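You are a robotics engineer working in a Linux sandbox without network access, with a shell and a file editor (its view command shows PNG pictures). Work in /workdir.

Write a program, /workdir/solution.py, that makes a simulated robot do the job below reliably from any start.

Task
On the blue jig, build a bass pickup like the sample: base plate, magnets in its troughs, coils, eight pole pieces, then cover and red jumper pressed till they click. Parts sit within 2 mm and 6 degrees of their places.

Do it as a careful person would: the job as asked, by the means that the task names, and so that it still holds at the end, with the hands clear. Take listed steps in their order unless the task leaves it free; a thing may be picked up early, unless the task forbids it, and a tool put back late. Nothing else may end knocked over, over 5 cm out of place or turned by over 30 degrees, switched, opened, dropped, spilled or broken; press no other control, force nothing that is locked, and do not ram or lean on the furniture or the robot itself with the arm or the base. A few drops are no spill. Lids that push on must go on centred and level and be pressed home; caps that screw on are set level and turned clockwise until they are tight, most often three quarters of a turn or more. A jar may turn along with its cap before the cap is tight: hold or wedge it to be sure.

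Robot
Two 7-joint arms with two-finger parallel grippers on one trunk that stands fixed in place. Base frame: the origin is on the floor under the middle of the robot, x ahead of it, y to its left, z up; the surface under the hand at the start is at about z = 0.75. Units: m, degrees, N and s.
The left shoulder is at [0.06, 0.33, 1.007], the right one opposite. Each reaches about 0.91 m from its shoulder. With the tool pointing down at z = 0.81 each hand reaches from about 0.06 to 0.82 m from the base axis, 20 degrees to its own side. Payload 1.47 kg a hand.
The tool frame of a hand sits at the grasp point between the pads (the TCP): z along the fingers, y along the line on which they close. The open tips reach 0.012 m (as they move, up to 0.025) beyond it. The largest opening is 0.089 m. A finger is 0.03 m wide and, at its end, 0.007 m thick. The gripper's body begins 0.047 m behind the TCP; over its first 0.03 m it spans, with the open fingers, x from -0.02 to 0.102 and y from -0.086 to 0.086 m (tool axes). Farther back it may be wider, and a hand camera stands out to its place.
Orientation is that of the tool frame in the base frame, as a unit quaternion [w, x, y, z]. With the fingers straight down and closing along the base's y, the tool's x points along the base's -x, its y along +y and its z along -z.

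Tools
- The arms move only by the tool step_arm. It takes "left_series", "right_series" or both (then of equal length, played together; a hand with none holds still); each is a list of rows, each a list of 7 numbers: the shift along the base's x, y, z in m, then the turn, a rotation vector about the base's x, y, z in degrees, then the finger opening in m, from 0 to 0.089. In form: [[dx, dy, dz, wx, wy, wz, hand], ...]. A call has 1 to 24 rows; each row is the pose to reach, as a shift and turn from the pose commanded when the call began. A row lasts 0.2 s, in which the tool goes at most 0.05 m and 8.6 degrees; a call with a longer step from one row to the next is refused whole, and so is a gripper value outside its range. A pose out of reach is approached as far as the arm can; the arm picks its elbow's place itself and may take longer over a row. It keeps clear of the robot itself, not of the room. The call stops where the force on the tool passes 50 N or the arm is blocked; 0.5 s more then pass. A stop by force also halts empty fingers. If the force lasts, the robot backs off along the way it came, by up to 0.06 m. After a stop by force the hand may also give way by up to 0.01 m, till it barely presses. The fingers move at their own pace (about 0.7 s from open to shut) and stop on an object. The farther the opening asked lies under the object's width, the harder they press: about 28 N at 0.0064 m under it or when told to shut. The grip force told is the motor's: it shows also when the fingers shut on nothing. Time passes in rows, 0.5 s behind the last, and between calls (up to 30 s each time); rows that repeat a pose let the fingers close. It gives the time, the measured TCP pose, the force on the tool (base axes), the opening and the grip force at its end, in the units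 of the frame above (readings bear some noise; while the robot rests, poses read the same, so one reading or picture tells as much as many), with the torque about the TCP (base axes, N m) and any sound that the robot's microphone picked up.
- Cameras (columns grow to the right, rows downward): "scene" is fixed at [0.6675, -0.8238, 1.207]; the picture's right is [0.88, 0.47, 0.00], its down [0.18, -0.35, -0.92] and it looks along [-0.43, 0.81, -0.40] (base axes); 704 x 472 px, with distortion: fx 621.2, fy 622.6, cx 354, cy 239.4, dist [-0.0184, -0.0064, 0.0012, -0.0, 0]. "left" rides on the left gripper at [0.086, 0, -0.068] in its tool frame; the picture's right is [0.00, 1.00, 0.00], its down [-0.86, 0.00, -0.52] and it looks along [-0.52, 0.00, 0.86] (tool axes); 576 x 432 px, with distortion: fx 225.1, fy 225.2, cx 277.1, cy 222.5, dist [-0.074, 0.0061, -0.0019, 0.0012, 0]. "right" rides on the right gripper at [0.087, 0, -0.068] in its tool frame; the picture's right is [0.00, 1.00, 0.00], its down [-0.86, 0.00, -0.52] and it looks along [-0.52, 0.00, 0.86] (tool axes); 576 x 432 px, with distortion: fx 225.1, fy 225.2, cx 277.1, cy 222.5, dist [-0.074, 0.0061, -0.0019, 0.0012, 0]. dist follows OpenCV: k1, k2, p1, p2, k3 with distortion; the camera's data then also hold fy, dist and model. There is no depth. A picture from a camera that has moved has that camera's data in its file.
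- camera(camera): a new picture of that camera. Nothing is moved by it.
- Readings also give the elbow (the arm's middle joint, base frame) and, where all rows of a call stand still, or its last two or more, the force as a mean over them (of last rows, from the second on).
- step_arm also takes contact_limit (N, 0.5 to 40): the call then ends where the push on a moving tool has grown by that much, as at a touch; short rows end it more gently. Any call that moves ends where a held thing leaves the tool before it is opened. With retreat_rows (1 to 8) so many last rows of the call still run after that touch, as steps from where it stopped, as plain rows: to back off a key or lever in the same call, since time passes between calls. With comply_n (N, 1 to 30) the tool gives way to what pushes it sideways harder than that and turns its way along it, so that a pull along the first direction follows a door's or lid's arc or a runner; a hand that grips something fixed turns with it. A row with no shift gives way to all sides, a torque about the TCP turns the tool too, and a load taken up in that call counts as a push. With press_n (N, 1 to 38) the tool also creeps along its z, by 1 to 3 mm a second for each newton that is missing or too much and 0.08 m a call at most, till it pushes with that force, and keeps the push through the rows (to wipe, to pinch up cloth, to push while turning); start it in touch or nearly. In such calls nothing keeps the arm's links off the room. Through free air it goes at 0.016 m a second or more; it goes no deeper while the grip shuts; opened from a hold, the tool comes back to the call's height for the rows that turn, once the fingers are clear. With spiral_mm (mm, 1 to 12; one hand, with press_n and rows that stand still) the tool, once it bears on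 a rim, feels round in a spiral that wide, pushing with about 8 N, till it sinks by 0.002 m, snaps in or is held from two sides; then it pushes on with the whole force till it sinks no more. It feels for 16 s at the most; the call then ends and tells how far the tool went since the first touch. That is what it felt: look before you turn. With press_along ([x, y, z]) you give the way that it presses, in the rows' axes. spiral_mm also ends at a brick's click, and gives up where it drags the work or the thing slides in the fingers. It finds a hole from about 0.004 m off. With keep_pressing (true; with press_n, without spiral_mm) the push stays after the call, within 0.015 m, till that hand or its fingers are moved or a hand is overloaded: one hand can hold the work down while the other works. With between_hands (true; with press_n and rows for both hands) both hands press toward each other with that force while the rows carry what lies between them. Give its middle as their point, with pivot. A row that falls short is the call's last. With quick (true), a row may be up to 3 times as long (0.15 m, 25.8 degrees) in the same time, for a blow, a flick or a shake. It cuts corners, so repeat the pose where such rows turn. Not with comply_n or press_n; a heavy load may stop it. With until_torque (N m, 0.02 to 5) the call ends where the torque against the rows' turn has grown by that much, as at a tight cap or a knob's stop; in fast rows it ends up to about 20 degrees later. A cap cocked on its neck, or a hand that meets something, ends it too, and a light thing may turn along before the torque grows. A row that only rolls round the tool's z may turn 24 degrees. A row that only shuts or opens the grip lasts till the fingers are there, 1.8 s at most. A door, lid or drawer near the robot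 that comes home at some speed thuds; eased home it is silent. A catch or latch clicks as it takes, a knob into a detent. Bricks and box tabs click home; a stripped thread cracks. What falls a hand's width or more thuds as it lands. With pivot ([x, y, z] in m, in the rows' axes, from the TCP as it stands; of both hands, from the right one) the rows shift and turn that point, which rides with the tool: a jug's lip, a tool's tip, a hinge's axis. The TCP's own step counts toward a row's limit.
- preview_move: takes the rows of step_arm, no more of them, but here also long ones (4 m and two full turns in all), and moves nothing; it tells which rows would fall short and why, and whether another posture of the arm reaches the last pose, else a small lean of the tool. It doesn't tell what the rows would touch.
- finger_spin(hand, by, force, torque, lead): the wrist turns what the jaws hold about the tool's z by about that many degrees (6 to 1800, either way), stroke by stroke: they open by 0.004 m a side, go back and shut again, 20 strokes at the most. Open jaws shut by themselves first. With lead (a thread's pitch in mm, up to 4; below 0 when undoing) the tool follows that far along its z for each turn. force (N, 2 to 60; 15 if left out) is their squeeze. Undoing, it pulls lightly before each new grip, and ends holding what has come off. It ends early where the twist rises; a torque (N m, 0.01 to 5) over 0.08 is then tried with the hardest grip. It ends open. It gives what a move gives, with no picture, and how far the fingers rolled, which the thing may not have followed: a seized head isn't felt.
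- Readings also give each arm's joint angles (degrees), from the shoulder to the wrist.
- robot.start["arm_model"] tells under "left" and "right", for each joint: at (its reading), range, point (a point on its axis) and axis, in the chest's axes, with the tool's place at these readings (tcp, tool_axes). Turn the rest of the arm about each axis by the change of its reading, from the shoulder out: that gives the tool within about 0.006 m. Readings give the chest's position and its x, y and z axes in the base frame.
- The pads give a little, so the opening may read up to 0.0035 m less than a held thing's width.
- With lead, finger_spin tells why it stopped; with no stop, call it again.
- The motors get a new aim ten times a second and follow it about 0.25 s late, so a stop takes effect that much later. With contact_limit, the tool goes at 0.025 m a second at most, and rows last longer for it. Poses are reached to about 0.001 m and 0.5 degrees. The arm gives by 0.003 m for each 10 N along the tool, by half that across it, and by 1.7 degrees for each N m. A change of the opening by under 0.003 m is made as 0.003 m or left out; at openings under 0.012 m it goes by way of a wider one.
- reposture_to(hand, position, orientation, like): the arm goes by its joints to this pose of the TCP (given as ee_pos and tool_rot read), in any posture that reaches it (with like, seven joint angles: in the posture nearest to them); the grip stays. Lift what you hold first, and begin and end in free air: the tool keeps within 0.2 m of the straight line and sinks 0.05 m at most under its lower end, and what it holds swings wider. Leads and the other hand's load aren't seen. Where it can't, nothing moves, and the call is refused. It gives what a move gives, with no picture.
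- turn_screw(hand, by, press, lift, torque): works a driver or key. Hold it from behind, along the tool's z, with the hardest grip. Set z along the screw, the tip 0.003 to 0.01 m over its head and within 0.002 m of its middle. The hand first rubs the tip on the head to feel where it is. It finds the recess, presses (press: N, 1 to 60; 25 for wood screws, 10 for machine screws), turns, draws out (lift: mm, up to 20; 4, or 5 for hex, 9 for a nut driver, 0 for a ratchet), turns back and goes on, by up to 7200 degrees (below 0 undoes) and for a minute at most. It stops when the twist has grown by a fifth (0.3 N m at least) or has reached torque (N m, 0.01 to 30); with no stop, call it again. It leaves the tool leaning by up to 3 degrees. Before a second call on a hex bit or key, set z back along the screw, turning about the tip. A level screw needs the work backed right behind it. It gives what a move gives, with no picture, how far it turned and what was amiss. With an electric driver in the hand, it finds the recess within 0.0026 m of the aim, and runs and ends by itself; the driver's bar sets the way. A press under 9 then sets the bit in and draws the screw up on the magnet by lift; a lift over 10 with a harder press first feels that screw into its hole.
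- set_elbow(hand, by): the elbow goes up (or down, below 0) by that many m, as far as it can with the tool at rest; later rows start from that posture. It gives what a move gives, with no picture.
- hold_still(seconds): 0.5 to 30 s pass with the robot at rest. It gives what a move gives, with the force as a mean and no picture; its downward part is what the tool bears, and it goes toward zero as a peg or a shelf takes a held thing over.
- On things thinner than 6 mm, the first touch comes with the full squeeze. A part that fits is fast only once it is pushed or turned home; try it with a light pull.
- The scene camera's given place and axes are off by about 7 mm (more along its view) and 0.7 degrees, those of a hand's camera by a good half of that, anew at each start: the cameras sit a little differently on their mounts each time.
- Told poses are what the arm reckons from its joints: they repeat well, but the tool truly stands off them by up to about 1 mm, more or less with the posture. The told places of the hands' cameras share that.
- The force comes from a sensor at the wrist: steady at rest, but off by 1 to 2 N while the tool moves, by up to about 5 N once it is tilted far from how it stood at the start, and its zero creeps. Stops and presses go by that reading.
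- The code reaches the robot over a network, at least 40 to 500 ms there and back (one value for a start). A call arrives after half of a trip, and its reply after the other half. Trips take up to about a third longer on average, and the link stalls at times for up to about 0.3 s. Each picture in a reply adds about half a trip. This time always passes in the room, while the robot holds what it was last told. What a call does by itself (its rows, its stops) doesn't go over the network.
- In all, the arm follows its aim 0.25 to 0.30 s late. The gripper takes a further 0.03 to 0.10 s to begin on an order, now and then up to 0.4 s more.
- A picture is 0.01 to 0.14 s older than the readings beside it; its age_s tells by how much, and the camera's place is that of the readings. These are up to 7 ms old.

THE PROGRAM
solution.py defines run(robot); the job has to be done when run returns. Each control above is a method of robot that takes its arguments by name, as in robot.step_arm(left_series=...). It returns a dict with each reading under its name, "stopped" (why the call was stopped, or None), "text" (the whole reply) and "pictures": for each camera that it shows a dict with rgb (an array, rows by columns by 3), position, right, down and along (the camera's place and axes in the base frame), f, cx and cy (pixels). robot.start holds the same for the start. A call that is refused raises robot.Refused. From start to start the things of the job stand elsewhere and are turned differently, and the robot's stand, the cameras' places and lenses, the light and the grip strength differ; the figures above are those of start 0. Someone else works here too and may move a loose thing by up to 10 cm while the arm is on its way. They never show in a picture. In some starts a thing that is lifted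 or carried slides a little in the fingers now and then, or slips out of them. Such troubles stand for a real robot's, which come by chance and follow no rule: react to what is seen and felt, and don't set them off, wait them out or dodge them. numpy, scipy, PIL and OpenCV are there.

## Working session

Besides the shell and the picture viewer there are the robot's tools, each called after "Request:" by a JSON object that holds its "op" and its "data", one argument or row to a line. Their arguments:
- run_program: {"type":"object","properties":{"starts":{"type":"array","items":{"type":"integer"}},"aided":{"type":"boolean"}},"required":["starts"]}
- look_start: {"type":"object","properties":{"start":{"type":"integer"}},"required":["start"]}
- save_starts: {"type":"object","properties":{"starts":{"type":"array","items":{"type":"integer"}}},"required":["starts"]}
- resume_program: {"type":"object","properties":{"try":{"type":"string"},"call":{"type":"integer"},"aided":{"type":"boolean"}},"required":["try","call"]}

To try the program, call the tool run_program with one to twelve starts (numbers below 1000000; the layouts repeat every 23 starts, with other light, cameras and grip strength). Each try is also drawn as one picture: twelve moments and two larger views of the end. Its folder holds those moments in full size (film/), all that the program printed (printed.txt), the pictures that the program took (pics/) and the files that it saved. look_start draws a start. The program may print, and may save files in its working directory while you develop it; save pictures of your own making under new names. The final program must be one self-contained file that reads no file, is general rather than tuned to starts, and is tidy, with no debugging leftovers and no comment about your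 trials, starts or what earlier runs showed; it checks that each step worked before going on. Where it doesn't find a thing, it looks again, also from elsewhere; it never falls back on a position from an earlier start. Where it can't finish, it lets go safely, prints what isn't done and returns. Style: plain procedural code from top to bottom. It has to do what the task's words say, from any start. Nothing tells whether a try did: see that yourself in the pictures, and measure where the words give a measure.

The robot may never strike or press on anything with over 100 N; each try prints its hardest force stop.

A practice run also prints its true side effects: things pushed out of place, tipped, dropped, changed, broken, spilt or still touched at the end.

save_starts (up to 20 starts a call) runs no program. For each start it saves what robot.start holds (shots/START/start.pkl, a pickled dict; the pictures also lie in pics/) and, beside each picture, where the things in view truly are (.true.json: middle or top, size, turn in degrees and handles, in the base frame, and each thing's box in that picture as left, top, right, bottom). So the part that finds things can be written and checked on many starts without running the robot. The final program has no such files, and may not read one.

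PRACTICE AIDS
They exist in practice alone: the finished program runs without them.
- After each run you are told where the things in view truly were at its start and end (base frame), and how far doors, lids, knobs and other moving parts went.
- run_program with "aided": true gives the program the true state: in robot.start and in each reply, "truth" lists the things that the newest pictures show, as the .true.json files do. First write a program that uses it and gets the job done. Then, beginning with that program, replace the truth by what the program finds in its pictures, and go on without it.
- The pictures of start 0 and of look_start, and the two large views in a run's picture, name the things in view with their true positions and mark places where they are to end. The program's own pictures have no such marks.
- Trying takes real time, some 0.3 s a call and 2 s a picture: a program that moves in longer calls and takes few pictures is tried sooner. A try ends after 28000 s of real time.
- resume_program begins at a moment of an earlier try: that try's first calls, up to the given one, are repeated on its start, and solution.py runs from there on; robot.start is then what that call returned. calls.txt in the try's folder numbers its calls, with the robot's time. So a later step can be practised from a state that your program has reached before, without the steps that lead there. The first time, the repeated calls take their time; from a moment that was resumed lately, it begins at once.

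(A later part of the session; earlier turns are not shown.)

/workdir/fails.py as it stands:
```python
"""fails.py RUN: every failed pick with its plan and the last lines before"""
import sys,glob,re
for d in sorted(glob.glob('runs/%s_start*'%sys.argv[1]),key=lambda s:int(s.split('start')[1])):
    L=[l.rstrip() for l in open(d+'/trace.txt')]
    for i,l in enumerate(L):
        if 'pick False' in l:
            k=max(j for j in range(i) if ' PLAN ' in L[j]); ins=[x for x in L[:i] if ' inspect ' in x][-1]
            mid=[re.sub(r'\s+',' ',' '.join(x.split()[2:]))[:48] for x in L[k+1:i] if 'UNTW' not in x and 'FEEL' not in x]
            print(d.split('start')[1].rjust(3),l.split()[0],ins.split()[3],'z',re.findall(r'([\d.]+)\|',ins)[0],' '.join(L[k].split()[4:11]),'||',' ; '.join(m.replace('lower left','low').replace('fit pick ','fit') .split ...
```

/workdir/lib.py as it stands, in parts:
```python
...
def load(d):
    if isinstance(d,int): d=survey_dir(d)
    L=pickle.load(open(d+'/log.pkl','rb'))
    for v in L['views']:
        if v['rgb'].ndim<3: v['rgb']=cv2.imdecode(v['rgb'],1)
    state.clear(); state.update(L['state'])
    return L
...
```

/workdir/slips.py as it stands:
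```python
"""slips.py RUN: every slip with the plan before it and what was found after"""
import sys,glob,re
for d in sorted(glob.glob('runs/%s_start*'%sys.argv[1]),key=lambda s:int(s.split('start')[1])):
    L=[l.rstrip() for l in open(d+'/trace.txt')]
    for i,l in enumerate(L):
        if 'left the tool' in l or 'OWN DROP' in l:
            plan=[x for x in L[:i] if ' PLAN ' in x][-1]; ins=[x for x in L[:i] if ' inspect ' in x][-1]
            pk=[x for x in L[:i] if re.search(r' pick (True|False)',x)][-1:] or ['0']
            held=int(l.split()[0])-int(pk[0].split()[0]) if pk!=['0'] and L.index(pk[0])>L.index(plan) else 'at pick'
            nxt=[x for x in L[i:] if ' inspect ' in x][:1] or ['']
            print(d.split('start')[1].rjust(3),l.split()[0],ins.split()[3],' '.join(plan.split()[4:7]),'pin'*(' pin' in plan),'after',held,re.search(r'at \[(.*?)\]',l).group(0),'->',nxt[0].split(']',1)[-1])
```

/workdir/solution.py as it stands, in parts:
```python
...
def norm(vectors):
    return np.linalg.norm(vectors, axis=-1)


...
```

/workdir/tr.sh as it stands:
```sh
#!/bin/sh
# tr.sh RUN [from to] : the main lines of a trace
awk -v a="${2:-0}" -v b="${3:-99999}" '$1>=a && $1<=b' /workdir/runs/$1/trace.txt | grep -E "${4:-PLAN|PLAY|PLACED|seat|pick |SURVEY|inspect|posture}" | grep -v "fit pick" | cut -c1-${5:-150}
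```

Request:
{"op": "run_program", "data": {
  "starts": [51,52,57,58,59,61,62,63,64,65,66,55],
  "aided": true
}}

```text
start 51: the program ran to its end; ended at 1158 s after 639 calls; force stops 0; side effects: none; picture: runs/025_start51/film.png
truly, at the start (base frame, m): base plate middle [0.814, 0.35, 0.767], turned -16.0 degrees; magnet bar middle [0.722, 0.217, 0.764], turned -140.0 degrees; wound coil middle [0.881, 0.238, 0.756], turned 86.0 degrees; magnet bar middle [0.69, 0.252, 0.764], turned -135.0 degrees; wound coil middle [0.84, 0.342, 0.756], turned -128.0 degrees; pole piece middle [0.393, 0.012, 0.755], turned -134.0 degrees; pole piece middle [0.563, 0.076, 0.759], turned 59.0 degrees; pole piece middle [0.489, 0.14, 0.759], turned 163.0 degrees; pole piece middle [0.37, -0.114, 0.759], turned 92.0 degrees; pole piece middle [0.635, 0.221, 0.759], turned 19.0 degrees; pole piece middle [0.602, 0.108, 0.759], turned -6.0 degrees; pole piece middle [0.323, -0.073, 0.759], turned 37.0 degrees; pole piece middle [0.479, 0.095, 0.759], turned 159.0 degrees; pickup cover middle [0.561, -0.069, 0.759], turned -125.0 degrees; red jumper middle [0.564, 0.141, 0.756], turned -27.0 degrees; mounted sample middle [0.438, -0.17, 0.767], turned -135.0 degrees
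truly, at the end (base frame, m): base plate middle [0.651, 0.063, 0.772], turned -135.0 degrees; pole piece middle [0.679, 0.076, 0.782], turned 20.0 degrees; pole piece middle [0.666, 0.062, 0.782], turned -78.0 degrees; pole piece middle [0.65, 0.078, 0.782], turned -11.0 degrees; pole piece middle [0.653, 0.049, 0.782], turned -145.0 degrees; pole piece middle [0.624, 0.051, 0.782], turned -121.0 degrees; pole piece middle [0.637, 0.064, 0.782], turned 169.0 degrees; pole piece middle [0.639, 0.035, 0.782], turned 156.0 degrees; pole piece middle [0.664, 0.091, 0.782], turned 27.0 degrees; pickup cover middle [0.651, 0.063, 0.78], turned 45.0 degrees; red jumper middle [0.62, 0.014, 0.779], turned 134.0 degrees; mounted sample middle [0.438, -0.17, 0.767], turned -135.0 degrees
The pickup is built.
real 1173 cpu 84 views 161

start 52: the program ran to its end; ended at 1644 s after 952 calls; force stops 0; side effects: none; picture: runs/025_start52/film.png
truly, at the start (base frame, m): base plate middle [0.728, 0.427, 0.767], turned -120.0 degrees; magnet bar middle [0.649, 0.19, 0.764], turned -93.0 degrees; wound coil middle [0.71, 0.411, 0.756], turned -57.0 degrees; magnet bar middle [0.601, 0.19, 0.764], turned -88.0 degrees; wound coil middle [0.579, 0.305, 0.756], turned -65.0 degrees; pole piece middle [0.612, 0.042, 0.759], turned 158.0 degrees; pole piece middle [0.647, -0.342, 0.759], turned -130.0 degrees; pole piece middle [0.569, -0.081, 0.759], turned 29.0 degrees; pole piece middle [0.725, -0.216, 0.759], turned 87.0 degrees; pole piece middle [0.561, -0.302, 0.759], turned 81.0 degrees; pole piece middle [0.564, -0.008, 0.759], turned 70.0 degrees; pole piece middle [0.694, -0.108, 0.759], turned -26.0 degrees; pole piece middle [0.685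, 0.13, 0.759], turned 7.0 degrees; pickup cover middle [0.751, -0.139, 0.759], turned -93.0 degrees; red jumper middle [0.74, 0.267, 0.756], turned -19.0 degrees; pole rack middle [0.61, -0.18, 0.754], turned -90.0 degrees
truly, at the end (base frame, m): base plate middle [0.716, 0.005, 0.772], turned -90.0 degrees; wound coil middle [0.727, 0.005, 0.779], turned -90.0 degrees; wound coil middle [0.705, 0.005, 0.779], turned -90.0 degrees; pole piece middle [0.705, -0.004, 0.782], turned 26.0 degrees; pole piece middle [0.727, 0.034, 0.782], turned 169.0 degrees; pole piece middle [0.705, 0.034, 0.782], turned -93.0 degrees; pole piece middle [0.727, 0.015, 0.782], turned -11.0 degrees; pole piece middle [0.705, 0.015, 0.782], turned -13.0 degrees; pole piece middle [0.727, -0.023, 0.782], turned -17.0 degrees; pole piece middle [0.727, -0.004, 0.782], turned 147.0 degrees; pole piece middle [0.704, -0.023, 0.782], turned 109.0 degrees; pickup cover middle [0.716, 0.005, 0.78], turned -90.0 degrees; red jumper middle [0.729, -0.052, 0.779], turned 149.0 degrees
The pickup is built.
real 1495 cpu 101 views 245

start 57: the program ran to its end; ended at 968 s after 552 calls; force stops 0; side effects: none; picture: runs/025_start57/film.png
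truly, at the start (base frame, m): base plate middle [0.677, 0.39, 0.756], turned 8.0 degrees; magnet bar middle [0.572, 0.202, 0.764], turned -96.0 degrees; wound coil middle [0.58, 0.281, 0.756], turned 14.0 degrees; magnet bar middle [0.524, 0.204, 0.764], turned -91.0 degrees; wound coil middle [0.533, 0.401, 0.756], turned 1.0 degrees; pole piece middle [0.728, 0.157, 0.759], turned 22.0 degrees; pole piece middle [0.543, 0.105, 0.759], turned 175.0 degrees; pole piece middle [0.732, -0.128, 0.759], turned -105.0 degrees; pole piece middle [0.563, 0.054, 0.759], turned 16.0 degrees; pole piece middle [0.545, -0.013, 0.759], turned -67.0 degrees; pole piece middle [0.511, 0.007, 0.759], turned 41.0 degrees; pole piece middle [0.621, -0.062, 0.759], turned -42.0 degrees; pole piece middle [0.59, -0.277, 0.759], turned -21.0 degrees; pickup cover middle [0.68, -0.11, 0.759], turned -94.0 degrees; red jumper middle [0.764, 0.176, 0.756], turned 98.0 degrees; pole rack middle [0.56, -0.13, 0.754], turned -90.0 degrees
truly, at the end (base frame, m): base plate middle [0.665, 0.055, 0.772], turned -90.0 degrees; pole piece middle [0.655, 0.046, 0.782], turned -67.0 degrees; pole piece middle [0.655, 0.065, 0.782], turned 79.0 degrees; pole piece middle [0.676, 0.065, 0.782], turned 169.0 degrees; pole piece middle [0.677, 0.027, 0.782], turned -78.0 degrees; pole piece middle [0.655, 0.027, 0.782], turned -160.0 degrees; pole piece middle [0.654, 0.084, 0.782], turned -56.0 degrees; pole piece middle [0.677, 0.046, 0.782], turned -146.0 degrees; pole piece middle [0.676, 0.084, 0.782], turned -101.0 degrees; pickup cover middle [0.665, 0.055, 0.78], turned 90.0 degrees; red jumper middle [0.679, -0.002, 0.779], turned -38.0 degrees
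The pickup is built.
real 985 cpu 63 views 135

start 58: the program ran to its end; ended at 1177 s after 640 calls; force stops 0; side effects: none; picture: runs/025_start58/film.png
truly, at the start (base frame, m): base plate middle [0.617, 0.153, 0.756], turned 45.0 degrees; magnet bar middle [0.766, 0.189, 0.764], turned -138.0 degrees; wound coil middle [0.91, 0.398, 0.756], turned -142.0 degrees; magnet bar middle [0.732, 0.223, 0.764], turned -133.0 degrees; wound coil middle [0.876, 0.271, 0.756], turned -73.0 degrees; pole piece middle [0.549, 0.082, 0.759], turned 81.0 degrees; pole piece middle [0.61, -0.043, 0.759], turned 46.0 degrees; pole piece middle [0.433, 0.015, 0.759], turned 4.0 degrees; pole piece middle [0.349, -0.114, 0.759], turned 23.0 degrees; pole piece middle [0.632, 0.07, 0.759], turned 168.0 degrees; pole piece middle [0.369, -0.069, 0.759], turned -3.0 degrees; pole piece middle [0.522, -0.121, 0.759], turned -114.0 degrees; pole piece middle [0.565, 0.053, 0.759], turned 81.0 degrees; pickup cover middle [0.614, -0.113, 0.759], turned -129.0 degrees; red jumper middle [0.815, 0.013, 0.756], turned 68.0 degrees; pole rack middle [0.481, -0.028, 0.754], turned -135.0 degrees
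truly, at the end (base frame, m): base plate middle [0.686, 0.029, 0.772], turned -135.0 degrees; pole piece middle [0.658, 0.017, 0.782], turned -55.0 degrees; pole piece middle [0.699, 0.057, 0.782], turned -134.0 degrees; pole piece middle [0.685, 0.044, 0.782], turned -78.0 degrees; pole piece middle [0.701, 0.028, 0.782], turned -111.0 degrees; pole piece middle [0.688, 0.015, 0.782], turned 11.0 degrees; pole piece middle [0.714, 0.042, 0.782], turned -146.0 degrees; pole piece middle [0.674, 0.001, 0.782], turned -27.0 degrees; pole piece middle [0.672, 0.03, 0.782], turned -56.0 degrees; pickup cover middle [0.686, 0.029, 0.78], turned 46.0 degrees; red jumper middle [0.655, -0.021, 0.779], turned 106.0 degrees; mounted sample middle [0.474, -0.205, 0.767], turned -135.0 degrees
The pickup is built.
real 1190 cpu 71 views 151

start 59: the program ran to its end; ended at 1416 s after 770 calls; force stops 0; side effects: none; picture: runs/025_start59/film.png
truly, at the start (base frame, m): base plate middle [0.883, 0.236, 0.763], turned 157.0 degrees; magnet bar middle [0.762, 0.161, 0.764], turned -138.0 degrees; wound coil middle [0.695, 0.11, 0.756], turned -57.0 degrees; magnet bar middle [0.728, 0.195, 0.764], turned -133.0 degrees; wound coil middle [0.83, 0.285, 0.756], turned -179.0 degrees; pole piece middle [0.826, -0.029, 0.759], turned -83.0 degrees; pole piece middle [0.594, 0.08, 0.759], turned 51.0 degrees; pole piece middle [0.516, -0.172, 0.759], turned 52.0 degrees; pole piece middle [0.427, -0.173, 0.759], turned 131.0 degrees; pole piece middle [0.554, -0.028, 0.759], turned -79.0 degrees; pole piece middle [0.595, 0.016, 0.759], turned 61.0 degrees; pole piece middle [0.61, 0.124, 0.759], turned -19.0 degrees; pole piece middle [0.628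, -0.01, 0.759], turned 110.0 degrees; pickup cover middle [0.599, -0.195, 0.759], turned -148.0 degrees; red jumper middle [0.638, 0.05, 0.756], turned 26.0 degrees; pole rack middle [0.481, -0.099, 0.754], turned -135.0 degrees
truly, at the end (base frame, m): base plate middle [0.687, -0.042, 0.772], turned -135.0 degrees; wound coil middle [0.68, -0.034, 0.779], turned -135.0 degrees; wound coil middle [0.695, -0.05, 0.779], turned -135.0 degrees; pole piece middle [0.686, -0.028, 0.782], turned 101.0 degrees; pole piece middle [0.673, -0.041, 0.782], turned 169.0 degrees; pole piece middle [0.7, -0.014, 0.782], turned -168.0 degrees; pole piece middle [0.675, -0.07, 0.782], turned -145.0 degrees; pole piece middle [0.688, -0.057, 0.782], turned 56.0 degrees; pole piece middle [0.702, -0.043, 0.782], turned -175.0 degrees; pole piece middle [0.715, -0.03, 0.782], turned -56.0 degrees; pole piece middle [0.66, -0.055, 0.782], turned -67.0 degrees; pickup cover middle [0.687, -0.042, 0.78], turned -135.0 degrees; red jumper middle [0.656, -0.092, 0.779], turned 166.0 degrees; mounted sample middle [0.474, -0.276, 0.767], turned -135.0 degrees; microfibre cloth middle [0.662, -0.381, 0.753], its own corners [[0.645, -0.206, 0.753], [0.491, -0.389, 0.754], [0.675, -0.546, 0.753], [0.829, -0.364, 0.753]], 100% lying open
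The pickup is built.
real 1374 cpu 97 views 187

start 61: the program ran to its end; ended at 1346 s after 603 calls; force stops 0; side effects: none; picture: runs/025_start61/film.png
truly, at the start (base frame, m): base plate middle [0.88, 0.191, 0.764], turned 60.0 degrees; magnet bar middle [0.743, 0.128, 0.764], turned -154.0 degrees; wound coil middle [0.912, 0.249, 0.756], turned -174.0 degrees; magnet bar middle [0.72, 0.17, 0.764], turned -149.0 degrees; wound coil middle [0.758, 0.261, 0.756], turned -18.0 degrees; pole piece middle [0.496, 0.022, 0.759], turned -88.0 degrees; pole piece middle [0.576, -0.159, 0.759], turned -44.0 degrees; pole piece middle [0.604, 0.048, 0.759], turned 66.0 degrees; pole piece middle [0.413, -0.001, 0.759], turned -172.0 degrees; pole piece middle [0.326, -0.23, 0.759], turned 131.0 degrees; pole piece middle [0.323, -0.171, 0.759], turned -81.0 degrees; pole piece middle [0.597, 0.118, 0.759], turned -39.0 degrees; pole piece middle [0.502, 0.086, 0.759], turned -80.0 degrees; pickup cover middle [0.477, -0.161, 0.759], turned 47.0 degrees; red jumper middle [0.633, -0.223, 0.756], turned -93.0 degrees; pole rack middle [0.41, -0.099, 0.754], turned -135.0 degrees
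truly, at the end (base frame, m): base plate middle [0.615, -0.041, 0.772], turned -135.0 degrees; wound coil middle [0.608, -0.034, 0.779], turned 45.0 degrees; wound coil middle [0.624, -0.049, 0.779], turned -135.0 degrees; pole piece middle [0.602, -0.04, 0.782], turned 140.0 degrees; pole piece middle [0.629, -0.013, 0.782], turned 92.0 degrees; pole piece middle [0.615, -0.027, 0.782], turned -72.0 degrees; pole piece middle [0.604, -0.069, 0.782], turned -57.0 degrees; pole piece middle [0.644, -0.029, 0.782], turned -97.0 degrees; pole piece middle [0.63, -0.042, 0.782], turned 56.0 degrees; pole piece middle [0.617, -0.055, 0.782], turned -169.0 degrees; pole piece middle [0.588, -0.054, 0.782], turned -169.0 degrees; pickup cover middle [0.615, -0.041, 0.78], turned 45.0 degrees; red jumper middle [0.584, -0.091, 0.779], turned 34.0 degrees; mounted sample middle [0.403, -0.276, 0.767], turned -135.0 degrees; microfibre cloth middle [0.591, -0.381, 0.753], its own corners [[0.575, -0.206, 0.753], [0.421, -0.389, 0.754], [0.604, -0.546, 0.753], [0.758, -0.364, 0.753]], 100% lying open
The pickup is built.
real 1255 cpu 66 views 150

start 62: the program ran to its end; ended at 1597 s after 745 calls; force stops 0; side effects: none; picture: runs/025_start62/film.png
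truly, at the start (base frame, m): base plate middle [0.764, 0.271, 0.763], turned -29.0 degrees; magnet bar middle [0.733, 0.132, 0.764], turned -148.0 degrees; wound coil middle [0.865, 0.15, 0.756], turned 19.0 degrees; magnet bar middle [0.705, 0.171, 0.764], turned -143.0 degrees; wound coil middle [0.814, 0.235, 0.756], turned -130.0 degrees; pole piece middle [0.652, -0.093, 0.759], turned 130.0 degrees; pole piece middle [0.484, -0.139, 0.759], turned 79.0 degrees; pole piece middle [0.395, -0.037, 0.755], turned -131.0 degrees; pole piece middle [0.499, 0.044, 0.759], turned 59.0 degrees; pole piece middle [0.3, -0.123, 0.759], turned 128.0 degrees; pole piece middle [0.54, 0.056, 0.759], turned 163.0 degrees; pole piece middle [0.622, -0.132, 0.759], turned 69.0 degrees; pole piece middle [0.351, -0.174, 0.759], turned -18.0 degrees; pickup cover middle [0.525, -0.203, 0.759], turned -143.0 degrees; red jumper middle [0.581, 0.047, 0.756], turned -3.0 degrees; pole rack middle [0.421, -0.091, 0.754], turned -130.0 degrees
truly, at the end (base frame, m): base plate middle [0.616, -0.043, 0.772], turned -135.0 degrees; pole piece middle [0.601, -0.042, 0.782], turned -147.0 degrees; pole piece middle [0.617, -0.057, 0.782], turned -146.0 degrees; pole piece middle [0.63, -0.044, 0.782], turned 12.0 degrees; pole piece middle [0.615, -0.029, 0.782], turned -79.0 degrees; pole piece middle [0.603, -0.071, 0.782], turned -110.0 degrees; pole piece middle [0.628, -0.015, 0.782], turned 34.0 degrees; pole piece middle [0.588, -0.056, 0.782], turned -169.0 degrees; pole piece middle [0.643, -0.03, 0.782], turned -101.0 degrees; pickup cover middle [0.616, -0.043, 0.78], turned -135.0 degrees; red jumper middle [0.585, -0.092, 0.779], turned -92.0 degrees; mounted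 sample middle [0.403, -0.276, 0.767], turned -135.0 degrees; microfibre cloth middle [0.591, -0.381, 0.753], its own corners [[0.575, -0.206, 0.753], [0.421, -0.389, 0.754], [0.604, -0.546, 0.753], [0.758, -0.364, 0.753]], 100% lying open
The pickup is built.
real 1478 cpu 82 views 195

start 63: the program ran to its end; ended at 1136 s after 608 calls; force stops 0; side effects: none; picture: runs/025_start63/film.png
truly, at the start (base frame, m): base plate middle [0.862, 0.191, 0.763], turned -122.0 degrees; magnet bar middle [0.719, 0.084, 0.764], turned -145.0 degrees; wound coil middle [0.791, 0.278, 0.756], turned -116.0 degrees; magnet bar middle [0.689, 0.122, 0.764], turned -140.0 degrees; wound coil middle [0.808, 0.167, 0.756], turned -102.0 degrees; pole piece middle [0.556, -0.071, 0.759], turned -13.0 degrees; pole piece middle [0.712, -0.268, 0.759], turned -41.0 degrees; pole piece middle [0.619, 0.008, 0.759], turned 81.0 degrees; pole piece middle [0.541, 0.045, 0.759], turned -129.0 degrees; pole piece middle [0.613, 0.088, 0.759], turned 78.0 degrees; pole piece middle [0.35, -0.173, 0.759], turned -21.0 degrees; pole piece middle [0.336, -0.22, 0.759], turned 33.0 degrees; pole piece middle [0.433, -0.054, 0.759], turned -173.0 degrees; pickup cover middle [0.556, -0.217, 0.759], turned -120.0 degrees; red jumper middle [0.586, -0.017, 0.756], turned 141.0 degrees; pole rack middle [0.446, -0.134, 0.754], turned -135.0 degrees
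truly, at the end (base frame, m): base plate middle [0.651, -0.077, 0.772], turned -135.0 degrees; wound coil middle [0.659, -0.084, 0.779], turned -135.0 degrees; wound coil middle [0.644, -0.069, 0.779], turned 45.0 degrees; pole piece middle [0.652, -0.091, 0.782], turned 124.0 degrees; pole piece middle [0.679, -0.064, 0.782], turned 103.0 degrees; pole piece middle [0.65, -0.062, 0.782], turned -146.0 degrees; pole piece middle [0.639, -0.104, 0.782], turned -26.0 degrees; pole piece middle [0.663, -0.049, 0.782], turned -169.0 degrees; pole piece middle [0.666, -0.077, 0.782], turned 118.0 degrees; pole piece middle [0.624, -0.089, 0.782], turned 171.0 degrees; pole piece middle [0.637, -0.076, 0.782], turned -56.0 degrees; pickup cover middle [0.651, -0.077, 0.78], turned -134.0 degrees; red jumper middle [0.62, -0.126, 0.779], turned -138.0 degrees; mounted sample middle [0.438, -0.311, 0.767], turned -135.0 degrees; microfibre cloth middle [0.626, -0.416, 0.753], its own corners [[0.61, -0.242, 0.753], [0.456, -0.424, 0.754], [0.64, -0.582, 0.753], [0.793, -0.399, 0.753]], 100% lying open
The pickup is built.
real 1151 cpu 72 views 142

start 64: the program ran to its end; ended at 1426 s after 726 calls; force stops 0; side effects: none; picture: runs/025_start64/film.png
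truly, at the start (base frame, m): base plate middle [0.636, 0.31, 0.756], turned 112.0 degrees; magnet bar middle [0.601, 0.021, 0.764], turned -105.0 degrees; wound coil middle [0.672, 0.17, 0.756], turned 165.0 degrees; magnet bar middle [0.554, 0.031, 0.764], turned -100.0 degrees; wound coil middle [0.55, 0.144, 0.756], turned 98.0 degrees; pole piece middle [0.795, -0.066, 0.759], turned -172.0 degrees; pole piece middle [0.592, -0.122, 0.759], turned -131.0 degrees; pole piece middle [0.535, -0.119, 0.759], turned -42.0 degrees; pole piece middle [0.745, -0.276, 0.759], turned -17.0 degrees; pole piece middle [0.578, -0.228, 0.759], turned -83.0 degrees; pole piece middle [0.524, -0.487, 0.759], turned -45.0 degrees; pole piece middle [0.497, -0.424, 0.759], turned 3.0 degrees; pole piece middle [0.736, -0.138, 0.759], turned 131.0 degrees; pickup cover middle [0.673, -0.321, 0.759], turned -80.0 degrees; red jumper middle [0.563, -0.46, 0.756], turned -53.0 degrees; pole rack middle [0.56, -0.33, 0.754], turned -90.0 degrees
truly, at the end (base frame, m): base plate middle [0.665, -0.144, 0.772], turned -90.0 degrees; wound coil middle [0.654, -0.144, 0.779], turned -90.0 degrees; pole piece middle [0.676, -0.134, 0.782], turned 79.0 degrees; pole piece middle [0.654, -0.153, 0.782], turned 146.0 degrees; pole piece middle [0.654, -0.172, 0.782], turned -124.0 degrees; pole piece middle [0.654, -0.134, 0.782], turned 129.0 degrees; pole piece middle [0.676, -0.153, 0.782], turned -169.0 degrees; pole piece middle [0.676, -0.116, 0.782], turned -134.0 degrees; pole piece middle [0.676, -0.172, 0.782], turned -81.0 degrees; pole piece middle [0.654, -0.115, 0.782], turned -124.0 degrees; pickup cover middle [0.665, -0.144, 0.78], turned -90.0 degrees; red jumper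 middle [0.678, -0.201, 0.779], turned -152.0 degrees; pole rack middle [0.56, -0.33, 0.754], turned -90.0 degrees; mounted sample middle [0.68, -0.46, 0.767], turned -90.0 degrees
The pickup is built.
real 1374 cpu 82 views 179

start 65: the program ran to its end; ended at 1108 s after 597 calls; force stops 0; side effects: none; picture: runs/025_start65/film.png
truly, at the start (base frame, m): base plate middle [0.506, 0.045, 0.756], turned 46.0 degrees; magnet bar middle [0.712, 0.117, 0.764], turned -135.0 degrees; wound coil middle [0.895, 0.238, 0.756], turned 163.0 degrees; magnet bar middle [0.676, 0.149, 0.764], turned -130.0 degrees; wound coil middle [0.753, 0.247, 0.756], turned -179.0 degrees; pole piece middle [0.56, -0.003, 0.759], turned -149.0 degrees; pole piece middle [0.661, 0.08, 0.759], turned -117.0 degrees; pole piece middle [0.508, -0.026, 0.759], turned 147.0 degrees; pole piece middle [0.596, 0.09, 0.759], turned 109.0 degrees; pole piece middle [0.275, -0.146, 0.759], turned -128.0 degrees; pole piece middle [0.637, -0.215, 0.759], turned 104.0 degrees; pole piece middle [0.707, -0.184, 0.759], turned 44.0 degrees; pole piece middle [0.352, -0.071, 0.759], turned -51.0 degrees; pickup cover middle [0.496, -0.172, 0.759], turned -71.0 degrees; red jumper middle [0.567, -0.146, 0.756], turned 102.0 degrees; mounted sample middle [0.403, -0.276, 0.767], turned -135.0 degrees
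truly, at the end (base frame, m): base plate middle [0.615, -0.043, 0.772], turned -135.0 degrees; wound coil middle [0.623, -0.051, 0.779], turned 45.0 degrees; wound coil middle [0.608, -0.036, 0.779], turned 45.0 degrees; pole piece middle [0.617, -0.058, 0.782], turned -19.0 degrees; pole piece middle [0.614, -0.029, 0.782], turned 101.0 degrees; pole piece middle [0.628, -0.015, 0.782], turned -100.0 degrees; pole piece middle [0.588, -0.056, 0.782], turned -35.0 degrees; pole piece middle [0.601, -0.042, 0.782], turned -11.0 degrees; pole piece middle [0.643, -0.031, 0.782], turned -101.0 degrees; pole piece middle [0.63, -0.045, 0.782], turned -168.0 degrees; pole piece middle [0.603, -0.072, 0.782], turned 71.0 degrees; pickup cover middle [0.615, -0.043, 0.78], turned 45.0 degrees; red jumper middle [0.584, -0.093, 0.779], turned 151.0 degrees; mounted sample middle [0.403, -0.276, 0.767], turned -135.0 degrees; microfibre cloth middle [0.591, -0.381, 0.753], its own corners [[0.575, -0.206, 0.753], [0.421, -0.389, 0.754], [0.604, -0.546, 0.753], [0.758, -0.364, 0.753]], 100% lying open
The pickup is built.
real 1160 cpu 66 views 142

start 66: the program ran to its end; ended at 1198 s after 636 calls; force stops 0; side effects: none; picture: runs/025_start66/film.png
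truly, at the start (base frame, m): base plate middle [0.578, 0.312, 0.756], turned -37.0 degrees; magnet bar middle [0.579, 0.03, 0.764], turned -90.0 degrees; wound coil middle [0.7, 0.286, 0.756], turned -63.0 degrees; magnet bar middle [0.531, 0.027, 0.764], turned -85.0 degrees; wound coil middle [0.637, 0.137, 0.756], turned 153.0 degrees; pole piece middle [0.493, -0.355, 0.759], turned -44.0 degrees; pole piece middle [0.596, -0.224, 0.759], turned -62.0 degrees; pole piece middle [0.756, -0.252, 0.759], turned -109.0 degrees; pole piece middle [0.551, -0.232, 0.759], turned 116.0 degrees; pole piece middle [0.71, -0.326, 0.759], turned 12.0 degrees; pole piece middle [0.57, -0.164, 0.759], turned 66.0 degrees; pole piece middle [0.624, -0.318, 0.759], turned -121.0 degrees; pole piece middle [0.509, -0.223, 0.759], turned 53.0 degrees; pickup cover middle [0.544, -0.086, 0.759], turned 162.0 degrees; red jumper middle [0.721, 0.064, 0.756], turned 3.0 degrees; pole rack middle [0.56, -0.33, 0.754], turned -90.0 degrees
truly, at the end (base frame, m): base plate middle [0.665, -0.146, 0.772], turned -90.0 degrees; pole piece middle [0.654, -0.136, 0.782], turned -123.0 degrees; pole piece middle [0.654, -0.174, 0.782], turned -146.0 degrees; pole piece middle [0.654, -0.155, 0.782], turned 169.0 degrees; pole piece middle [0.676, -0.117, 0.782], turned 30.0 degrees; pole piece middle [0.676, -0.174, 0.782], turned -79.0 degrees; pole piece middle [0.676, -0.155, 0.782], turned -25.0 degrees; pole piece middle [0.654, -0.117, 0.782], turned 147.0 degrees; pole piece middle [0.676, -0.136, 0.782], turned -33.0 degrees; pickup cover middle [0.665, -0.146, 0.78], turned 90.0 degrees; red jumper middle [0.678, -0.203, 0.779], turned -135.0 degrees; pole rack middle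 [0.56, -0.33, 0.754], turned -90.0 degrees; mounted sample middle [0.68, -0.46, 0.767], turned -90.0 degrees
The pickup is built.
real 1158 cpu 86 views 175

start 55: the program ran to its end; ended at 1229 s after 698 calls; force stops 0; side effects: none; picture: runs/025_start55/film.png
truly, at the start (base frame, m): base plate middle [0.652, 0.333, 0.756], turned 179.0 degrees; magnet bar middle [0.617, 0.208, 0.764], turned -90.0 degrees; wound coil middle [0.507, 0.436, 0.756], turned 50.0 degrees; magnet bar middle [0.569, 0.206, 0.764], turned -85.0 degrees; wound coil middle [0.62, 0.46, 0.756], turned -52.0 degrees; pole piece middle [0.563, 0.073, 0.759], turned -49.0 degrees; pole piece middle [0.507, -0.24, 0.759], turned -25.0 degrees; pole piece middle [0.59, -0.054, 0.759], turned 108.0 degrees; pole piece middle [0.571, 0.027, 0.759], turned 172.0 degrees; pole piece middle [0.541, 0.039, 0.759], turned 170.0 degrees; pole piece middle [0.558, -0.041, 0.759], turned 90.0 degrees; pole piece middle [0.491, -0.032, 0.759], turned -78.0 degrees; pole piece middle [0.572, -0.253, 0.759], turned -128.0 degrees; pickup cover middle [0.639, -0.126, 0.759], turned -94.0 degrees; red jumper middle [0.528, 0.289, 0.756], turned -120.0 degrees; pole rack middle [0.56, -0.13, 0.754], turned -90.0 degrees
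truly, at the end (base frame, m): base plate middle [0.666, 0.055, 0.772], turned -90.0 degrees; pole piece middle [0.677, 0.046, 0.782], turned -146.0 degrees; pole piece middle [0.677, 0.065, 0.782], turned -35.0 degrees; pole piece middle [0.655, 0.027, 0.782], turned -79.0 degrees; pole piece middle [0.655, 0.065, 0.782], turned 79.0 degrees; pole piece middle [0.678, 0.027, 0.782], turned 79.0 degrees; pole piece middle [0.655, 0.084, 0.782], turned 0.0 degrees; pole piece middle [0.655, 0.046, 0.782], turned 33.0 degrees; pole piece middle [0.677, 0.084, 0.782], turned -161.0 degrees; pickup cover middle [0.666, 0.055, 0.78], turned -90.0 degrees; red jumper middle [0.679, -0.002, 0.779], turned 111.0 degrees
The pickup is built.
real 1247 cpu 90 views 179
```

```bash
cd /workdir; cp solution.py keep_025_dev.py; cp -r src src_025; python3 slips.py 025 | cut -c1-130; python3 fails.py 025 | cut -c1-170; cat > t_jig.py <<'EOF'
import pickle,glob,sys,numpy as np
for d in sorted(sum([glob.glob('runs/%s_*'%r) for r in sys.argv[1:]],[])):
    L=pickle.load(open(d+'/log.pkl','rb')); out=[]; last={}
    for v,T in zip(L['views'],L['truth']):
        for t in T or []:
            if t['name'] in('blue jig','mounted sample','parts rest','pole rack'):
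                c=np.array(t['centre']); p=last.get(t['name'])
                if p is not None and (np.linalg.norm(c-p[0])>0.0015 or abs(t['yaw']-p[1])>1): out.append('%s t%d %s %d'%(t['name'][-4:],v['time'],np.round((c-p[0])[:2]*1000),t['yaw']-p[1]))
                if p is None or np.linalg.norm(c-p[0])>0.0015 or abs(t['yaw']-p[1])>1: last[t['name']]=(c,t['yaw'])
    if out: print(d[5:],'; '.join(out))
EOF
python3 t_jig.py 024 025
```

```text
 55 1103 red direct tilt 0  after 2 at [580.8 195.8 825.3] ->  JUMPER [566.4 221.0 750.2|0.0 -0.0 -0.0]
 59 178 base direct tilt 0  after 1 at [696.7 -52.4 820.8] ->  PLATE [699.7 -56.7 763.6|0.0 0.0 150.1]
 59 546 coil fetch tilt 20  after 2 at [795.7 258.7 828.4] ->  COIL [809.5 269.3 750.3|0.0 0.0 25.1]
 51 484 coil z 748.8 fetch tilt 34 skew 0 clash 0.0 || fit174 [0.0 0.1 0.0|-0.0 -0.0 0.0] 0.00 ||  gap 29.6 F [-0.7 -0.1 -0.1]
 52 529 coil z 750.5 direct tilt -17 skew 0 clash 0.0 || low 1.61 z 789.30 ; low 11.71 touch z 790.70 ||  gap 30.0 F [0.1 0.3 1.3]
 52 604 coil z 774.2 direct tilt -17 skew 0 clash 0.0 || fit174 [0.2 -0.6 -0.0|0.0 -0.0 -0.1] 0.34 ||  gap 29.6 F [-0.2 -0.3 -0.1]
 52 631 coil z 769.2 direct tilt -17 skew 0 clash 0.0 || low 2.34 touch z 806.80 ; low 12.85 touch z 809.90 ||  gap 30.0 F [-0.3 -0.1 -0.7]
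 52 658 coil z 768.7 direct tilt -17 skew 0 clash 1.0 || low 2.02 touch z 806.30 ; low 11.75 touch z 808.20 ||  gap 30.0 F [-0.8 -0.6 -1. ]
 52 863 coil z 750.2 direct tilt 8 skew 0 clash 0.0 || low 2.11 touch z 788.10 ; low 4.19 touch z 789.30 ||  gap 30.0 F [ 0.4 -0.1  0.5]
 55 684 pole z 750.0 direct tilt 0 skew -90 clash 30.0 || fit16 [0.0 0.0 -0.0|-0.0 0.0 0.0] 0.00 ||  gap 18.3 F [ 0.  -0.5 -0.2]
 55 1121 red z 750.2 direct tilt 0 skew 30 clash 34.0 || fit144 [-0.5 -0.9 0.0|0.0 0.0 -0.0] 0.63 ; low 6.85 touch z 787.50 ||  gap 21.6 F [-0.4 -0.3  0. ]
 55 1140 red z 750.2 fetch tilt 0 skew -75 clash 10.0 || fit144 [0.0 0.7 0.0|-0.0 -0.0 0.0] 0.50 ; low 7.90 touch z 787.60 ||  gap 16.5 F [-0.6 -0.6  0.1]
024_start55 rest t146 [ 0. -8.] -1
```

View /workdir/runs/025_start61/film.png

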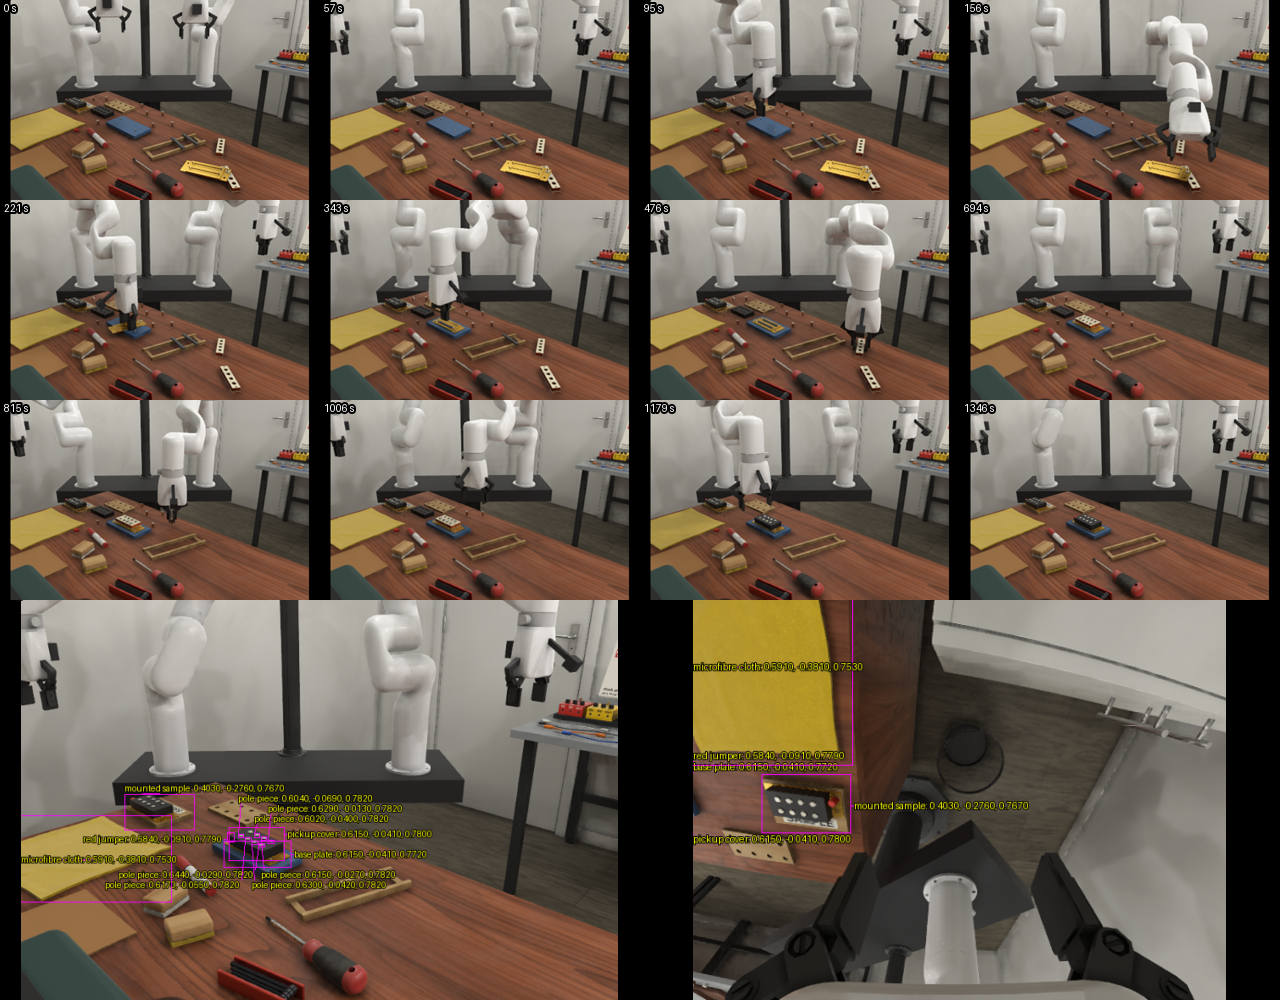

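```bash
cd /workdir && python3 - <<'EOF'
import pickle,glob,numpy as np
for d in sorted(glob.glob('runs/02[45]_*')):
    L=pickle.load(open(d+'/log.pkl','rb')); J=[t for T in L['truth'] for t in T or [] if t['name']=='blue jig']; P=[t for T in L['truth'] for t in T or [] if t['name']=='base plate']
    print(d[-2:],np.round((np.array(J[-1]['centre'])-J[0]['centre'])[:2]*1000).astype(int),np.round((np.array(P[-1]['centre'])-J[-1]['centre'])[:2]*1000).astype(int),end=' | ')
EOF
echo; ./tr.sh 025_start52 440 900 "PLAN|inspect coil|pick |FEEL|seat|PLAY|DRAGGED|PLACED|wiggle" 150 | head -60
```

```text
46 [0 0] [ 0 -1] | 47 [0 0] [ 1 -1] | 48 [0 0] [1 1] | 50 [ 0 -1] [0 0] | 53 [0 0] [ 0 -1] | 54 [0 0] [1 0] | 55 [0 0] [0 0] | 56 [0 0] [ 0 -1] | 60 [0 0] [ 0 -1] | 67 [0 0] [0 0] | 68 [0 0] [0 0] | 72 [0 0] [0 0] | 51 [0 0] [ 0 -1] | 52 [0 0] [1 0] | 55 [0 0] [1 0] | 57 [0 0] [0 0] | 58 [0 0] [0 1] | 59 [0 0] [1 0] | 61 [0 0] [0 1] | 62 [0 0] [ 1 -1] | 63 [0 0] [0 1] | 64 [0 0] [0 1] | 65 [0 0] [ 0 -1] | 66 [0 0] [ 0 -1] | 
 450 v81 inspect coil [836.  14. 750.] None
 455 v83 inspect coil [726.   5. 773.] None
 515 v103 inspect coil [708. 412. 750.] COIL [709.1 412.0 750.5|0.0 0.0 123.2]
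 515 v103 PLAN left direct tilt -17 skew 0  clash 0.0 
 525 v104   FEEL coil pick -2.39
 529 v104 pick False None gap 30.0 F [0.1 0.3 1.3]
 538 v106 inspect coil [709. 412. 750.] COIL [701.5 406.9 750.1|0.0 0.0 117.3]
 538 v106 PLAN left direct tilt -17 skew 0  clash 0.0 
 549 v107   FEEL coil pick -1.56
 557 v107 pick True [-0.4 -0.0 0.2|-0.0 0.3 -0.0] gap 21.1 F [-0.5 -0.2 -1.5]
 575 v108   wiggle 0.0016 z 802.00 [1.8 -0.6 7.5|-0.1 -0.2 -0.3]
 575 v108 seat True
 584 v108   FEEL coil bedded -1.33
 592 v110 PLACED coil None
 598 v114 inspect coil [726.   5. 773.] COIL [713.1 9.1 774.2|0.0 0.0 90.1]
 598 v114 PLAN left direct tilt -17 skew 0  clash 0.0 
 604 v115 pick False None gap 29.6 F [-0.2 -0.3 -0.1]
 616 v119 inspect coil [713.   9. 774.] COIL [686.5 6.0 769.2|-15.0 -14.7 89.4]
 616 v119 PLAN left direct tilt -17 skew 0  clash 0.0 
 626 v120   FEEL coil pick -1.66
 631 v120 pick False None gap 30.0 F [-0.3 -0.1 -0.7]
 642 v124 inspect coil [687.   6. 769.] COIL [686.7 6.0 768.7|-13.3 -13.8 89.5]
 642 v124 PLAN left direct tilt -17 skew 0  clash 1.0 
 654 v125   FEEL coil pick -1.98
 658 v125 pick False None gap 30.0 F [-0.8 -0.6 -1. ]
 671 v129 inspect coil [687.   6. 769.] COIL [688.4 5.9 769.7|-15.3 -15.2 89.2]
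 671 v129 PLAN left drag tilt -0 [-40.  -0.   0.] clash 0.0
 687 v129 DRAGGED to [644.   6. 819.]
 697 v133 inspect coil [648.   6. 770.] COIL [715.8 9.7 772.9|0.0 0.0 90.1]
 697 v133 PLAN left direct tilt 17 skew 0  clash 0.0 
 706 v134   FEEL coil pick 1.91
 715 v134 pick True [1.1 -0.0 -1.4|0.0 0.1 0.0] gap 22.9 F [-0.4 -0.3 -1.2]
 728 v136   wiggle 0.0016 z 811.30 [-0.8 0.2 1.7|0.2 0.1 -0.1]
 740 v137   wiggle 0.0024 z 811.20 [-0.2 -0.8 1.4|0.2 0.2 0.1]
 745 v138 seat True
 752 v138   FEEL coil bedded -0.88
 759 v140 PLACED coil [-0.8 -1.2 0.0|0.0 0.0 -0.2]
 763 v142 inspect coil [648.   6. 770.] COIL [680.9 6.2 767.5|-10.4 -11.0 89.4]
 763 v142 PLAN left direct tilt -8 skew 0  clash 0.0 
 773 v143   FEEL coil pick -1.21
 781 v143 pick True [-0.5 0.0 0.5|0.0 0.3 -0.0] gap 21.1 F [-0.3 -0.6 -0.9]
 798 v144   wiggle 0.0016 z 812.10 [0.3 0.7 2.1|-0.2 0.0 0.1]
 807 v145   wiggle 0.0024 z 812.20 [1.0 0.3 1.9|0.1 0.3 -0.4]
 817 v146   wiggle 0.0034 z 812.40 [0.8 0.1 1.8|0.1 -0.0 -0.1]
 818 v146 seat False
 847 v150 inspect coil [635. -27. 750.] COIL [636.6 -27.6 750.2|0.0 0.0 89.6]
 847 v150 PLAN right direct tilt 8 skew 0  clash 0.0 
 857 v151   FEEL coil pick -1.89
 863 v151 pick False None gap 30.0 F [ 0.4 -0.1  0.5]
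 874 v155 inspect coil [637. -28. 750.] COIL [625.6 -27.1 749.9|0.0 0.0 87.3]
 874 v155 PLAN right direct tilt -8 skew 0  clash 0.0 
 884 v156   FEEL coil pick -1.64
 892 v156 pick True [0.2 0.0 -0.4|0.0 0.1 -0.0] gap 21.1 F [ 0.6  0.1 -0.6]
```

```bash
cd /workdir && ./tr.sh 025_start52 370 592 "PLAN|pick |FEEL|seat|PLAY|PLACED|wiggle|goal|line_up|lower|sighted|SNAP" 120 | head -42; python3 - <<'EOF'
from t_case import *
L=load('runs/025_start52')
for n in (74,75,76,77,108,109,110,114,115,116): print(n,int(L['views'][n]['time']),L['views'][n]['tag'],[(t['centre'],t['yaw'],t['tilt']) for t in L['truth'][n] if 'coil' in t['name'] and abs(t['centre'][1])<0.1])
EOF
```

```text
 372 v67 PLAN left direct tilt -17 skew 0  clash 0.0 
 381 v68   lower left 2.06 touch z 789.70 F [-0.2  0.3  1. ]
 381 v68   FEEL coil pick -1.94
 387 v68   lower left -0.59  z 778.80 F [0.  0.1 0.8]
 390 v68 pick True [-0.0 -0.0 0.4|0.0 -0.0 -0.0] gap 21.1 F [-0.2  0.  -0.3]
 397 v69   fit line_up 174 [-1.6 -0.4 1.6|0.0 0.1 0.2] 0.91
 397 v69   goal z 800.91 [-0.6 0.9 1.9|0.1 -0.1 0.4]
 401 v69   lower left 3.13  z 802.10 F [-1.1 -0.3  2.3]
 401 v69 seat True
 409 v69   lower left 2.53 touch z 811.80 F [ 0.  -0.5  0.7]
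 409 v69   FEEL coil bedded -1.47
 417 v71   fit sighted 174 [1.5 -1.3 -1.2|0.2 -1.2 -2.4] 0.11
 417 v71   sighted coil secure [-0. 11.] False
 417 v71 PLACED coil None
 420 v73   fit sighted 174 [1.5 -1.2 -1.0|0.1 -1.1 -2.8] 0.12
 420 v73   sighted coil check_for_fallen [-0. 11.] False
 420 v73   fit sighted 174 [0.0 1.0 -0.4|0.1 -0.8 0.4] 0.24
 420 v73   sighted coil check_for_fallen [ -0. -12.] False
 515 v103 PLAN left direct tilt -17 skew 0  clash 0.0 
 525 v104   lower left 1.61  z 789.30 F [-0.6  0.5  2.8]
 525 v104   FEEL coil pick -2.39
 529 v104   lower left 11.71 touch z 790.70 F [0.1 0.3 1.3]
 529 v104 pick False None gap 30.0 F [0.1 0.3 1.3]
 538 v106 PLAN left direct tilt -17 skew 0  clash 0.0 
 549 v107   lower left 2.44 touch z 789.80 F [-0.2 -0.4 -0.4]
 549 v107   FEEL coil pick -1.56
 555 v107   lower left -0.29  z 779.20 F [-0.6 -0.5 -0.7]
 557 v107 pick True [-0.4 -0.0 0.2|-0.0 0.3 -0.0] gap 21.1 F [-0.5 -0.2 -1.5]
 566 v108   fit line_up 174 [-0.0 -0.6 1.6|0.0 -0.1 0.2] 0.91
 566 v108   fit line_up 174 [1.5 -0.6 0.7|0.0 -0.0 0.2] 0.91
 566 v108   goal z 802.22 [2.1 0.5 0.1|0.1 0.0 0.1]
 570 v108   lower left 9.08 touch z 809.30 F [-0.2 -0.5  0.3]
 575 v108   wiggle 0.0016 z 802.00 [1.8 -0.6 7.5|-0.1 -0.2 -0.3]
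 575 v108 seat True
 584 v108   lower left 2.67 touch z 811.90 F [-0.2 -0.4 -0.4]
 584 v108   FEEL coil bedded -1.33
 592 v110   fit sighted 174 [-0.7 3.3 3.0|-0.2 -0.3 -0.7] 0.22
 592 v110   sighted coil secure [-0. 11.] False
 592 v110 PLACED coil None
74 421 look_at [([0.697, 0.006, 0.782], 90.0, 36)]
75 423 look_at [([0.697, 0.006, 0.782], 90.0, 36)]
76 426 look_down_at [([0.697, 0.006, 0.782], 90.0, 36)]
77 428 look_down_at [([0.697, 0.006, 0.782], 90.0, 36)]
108 566 line_up [([0.725, 0.003, 0.796], -90.0, 0), ([0.697, 0.006, 0.782], 90.0, 36)]
109 590 look_at [([0.711, 0.008, 0.782], -90.0, 32), ([0.686, 0.005, 0.776], 90.0, 22)]
110 592 look_at [([0.711, 0.008, 0.782], -90.0, 32), ([0.686, 0.005, 0.776], 90.0, 22)]
114 598 look_at [([0.711, 0.008, 0.782], -90.0, 32), ([0.686, 0.005, 0.776], 90.0, 22)]
115 604 pick [([0.711, 0.008, 0.782], -90.0, 32), ([0.686, 0.005, 0.776], 90.0, 22)]
116 611 look_at [([0.711, 0.008, 0.782], -90.0, 32), ([0.686, 0.005, 0.776], 90.0, 22)]
```

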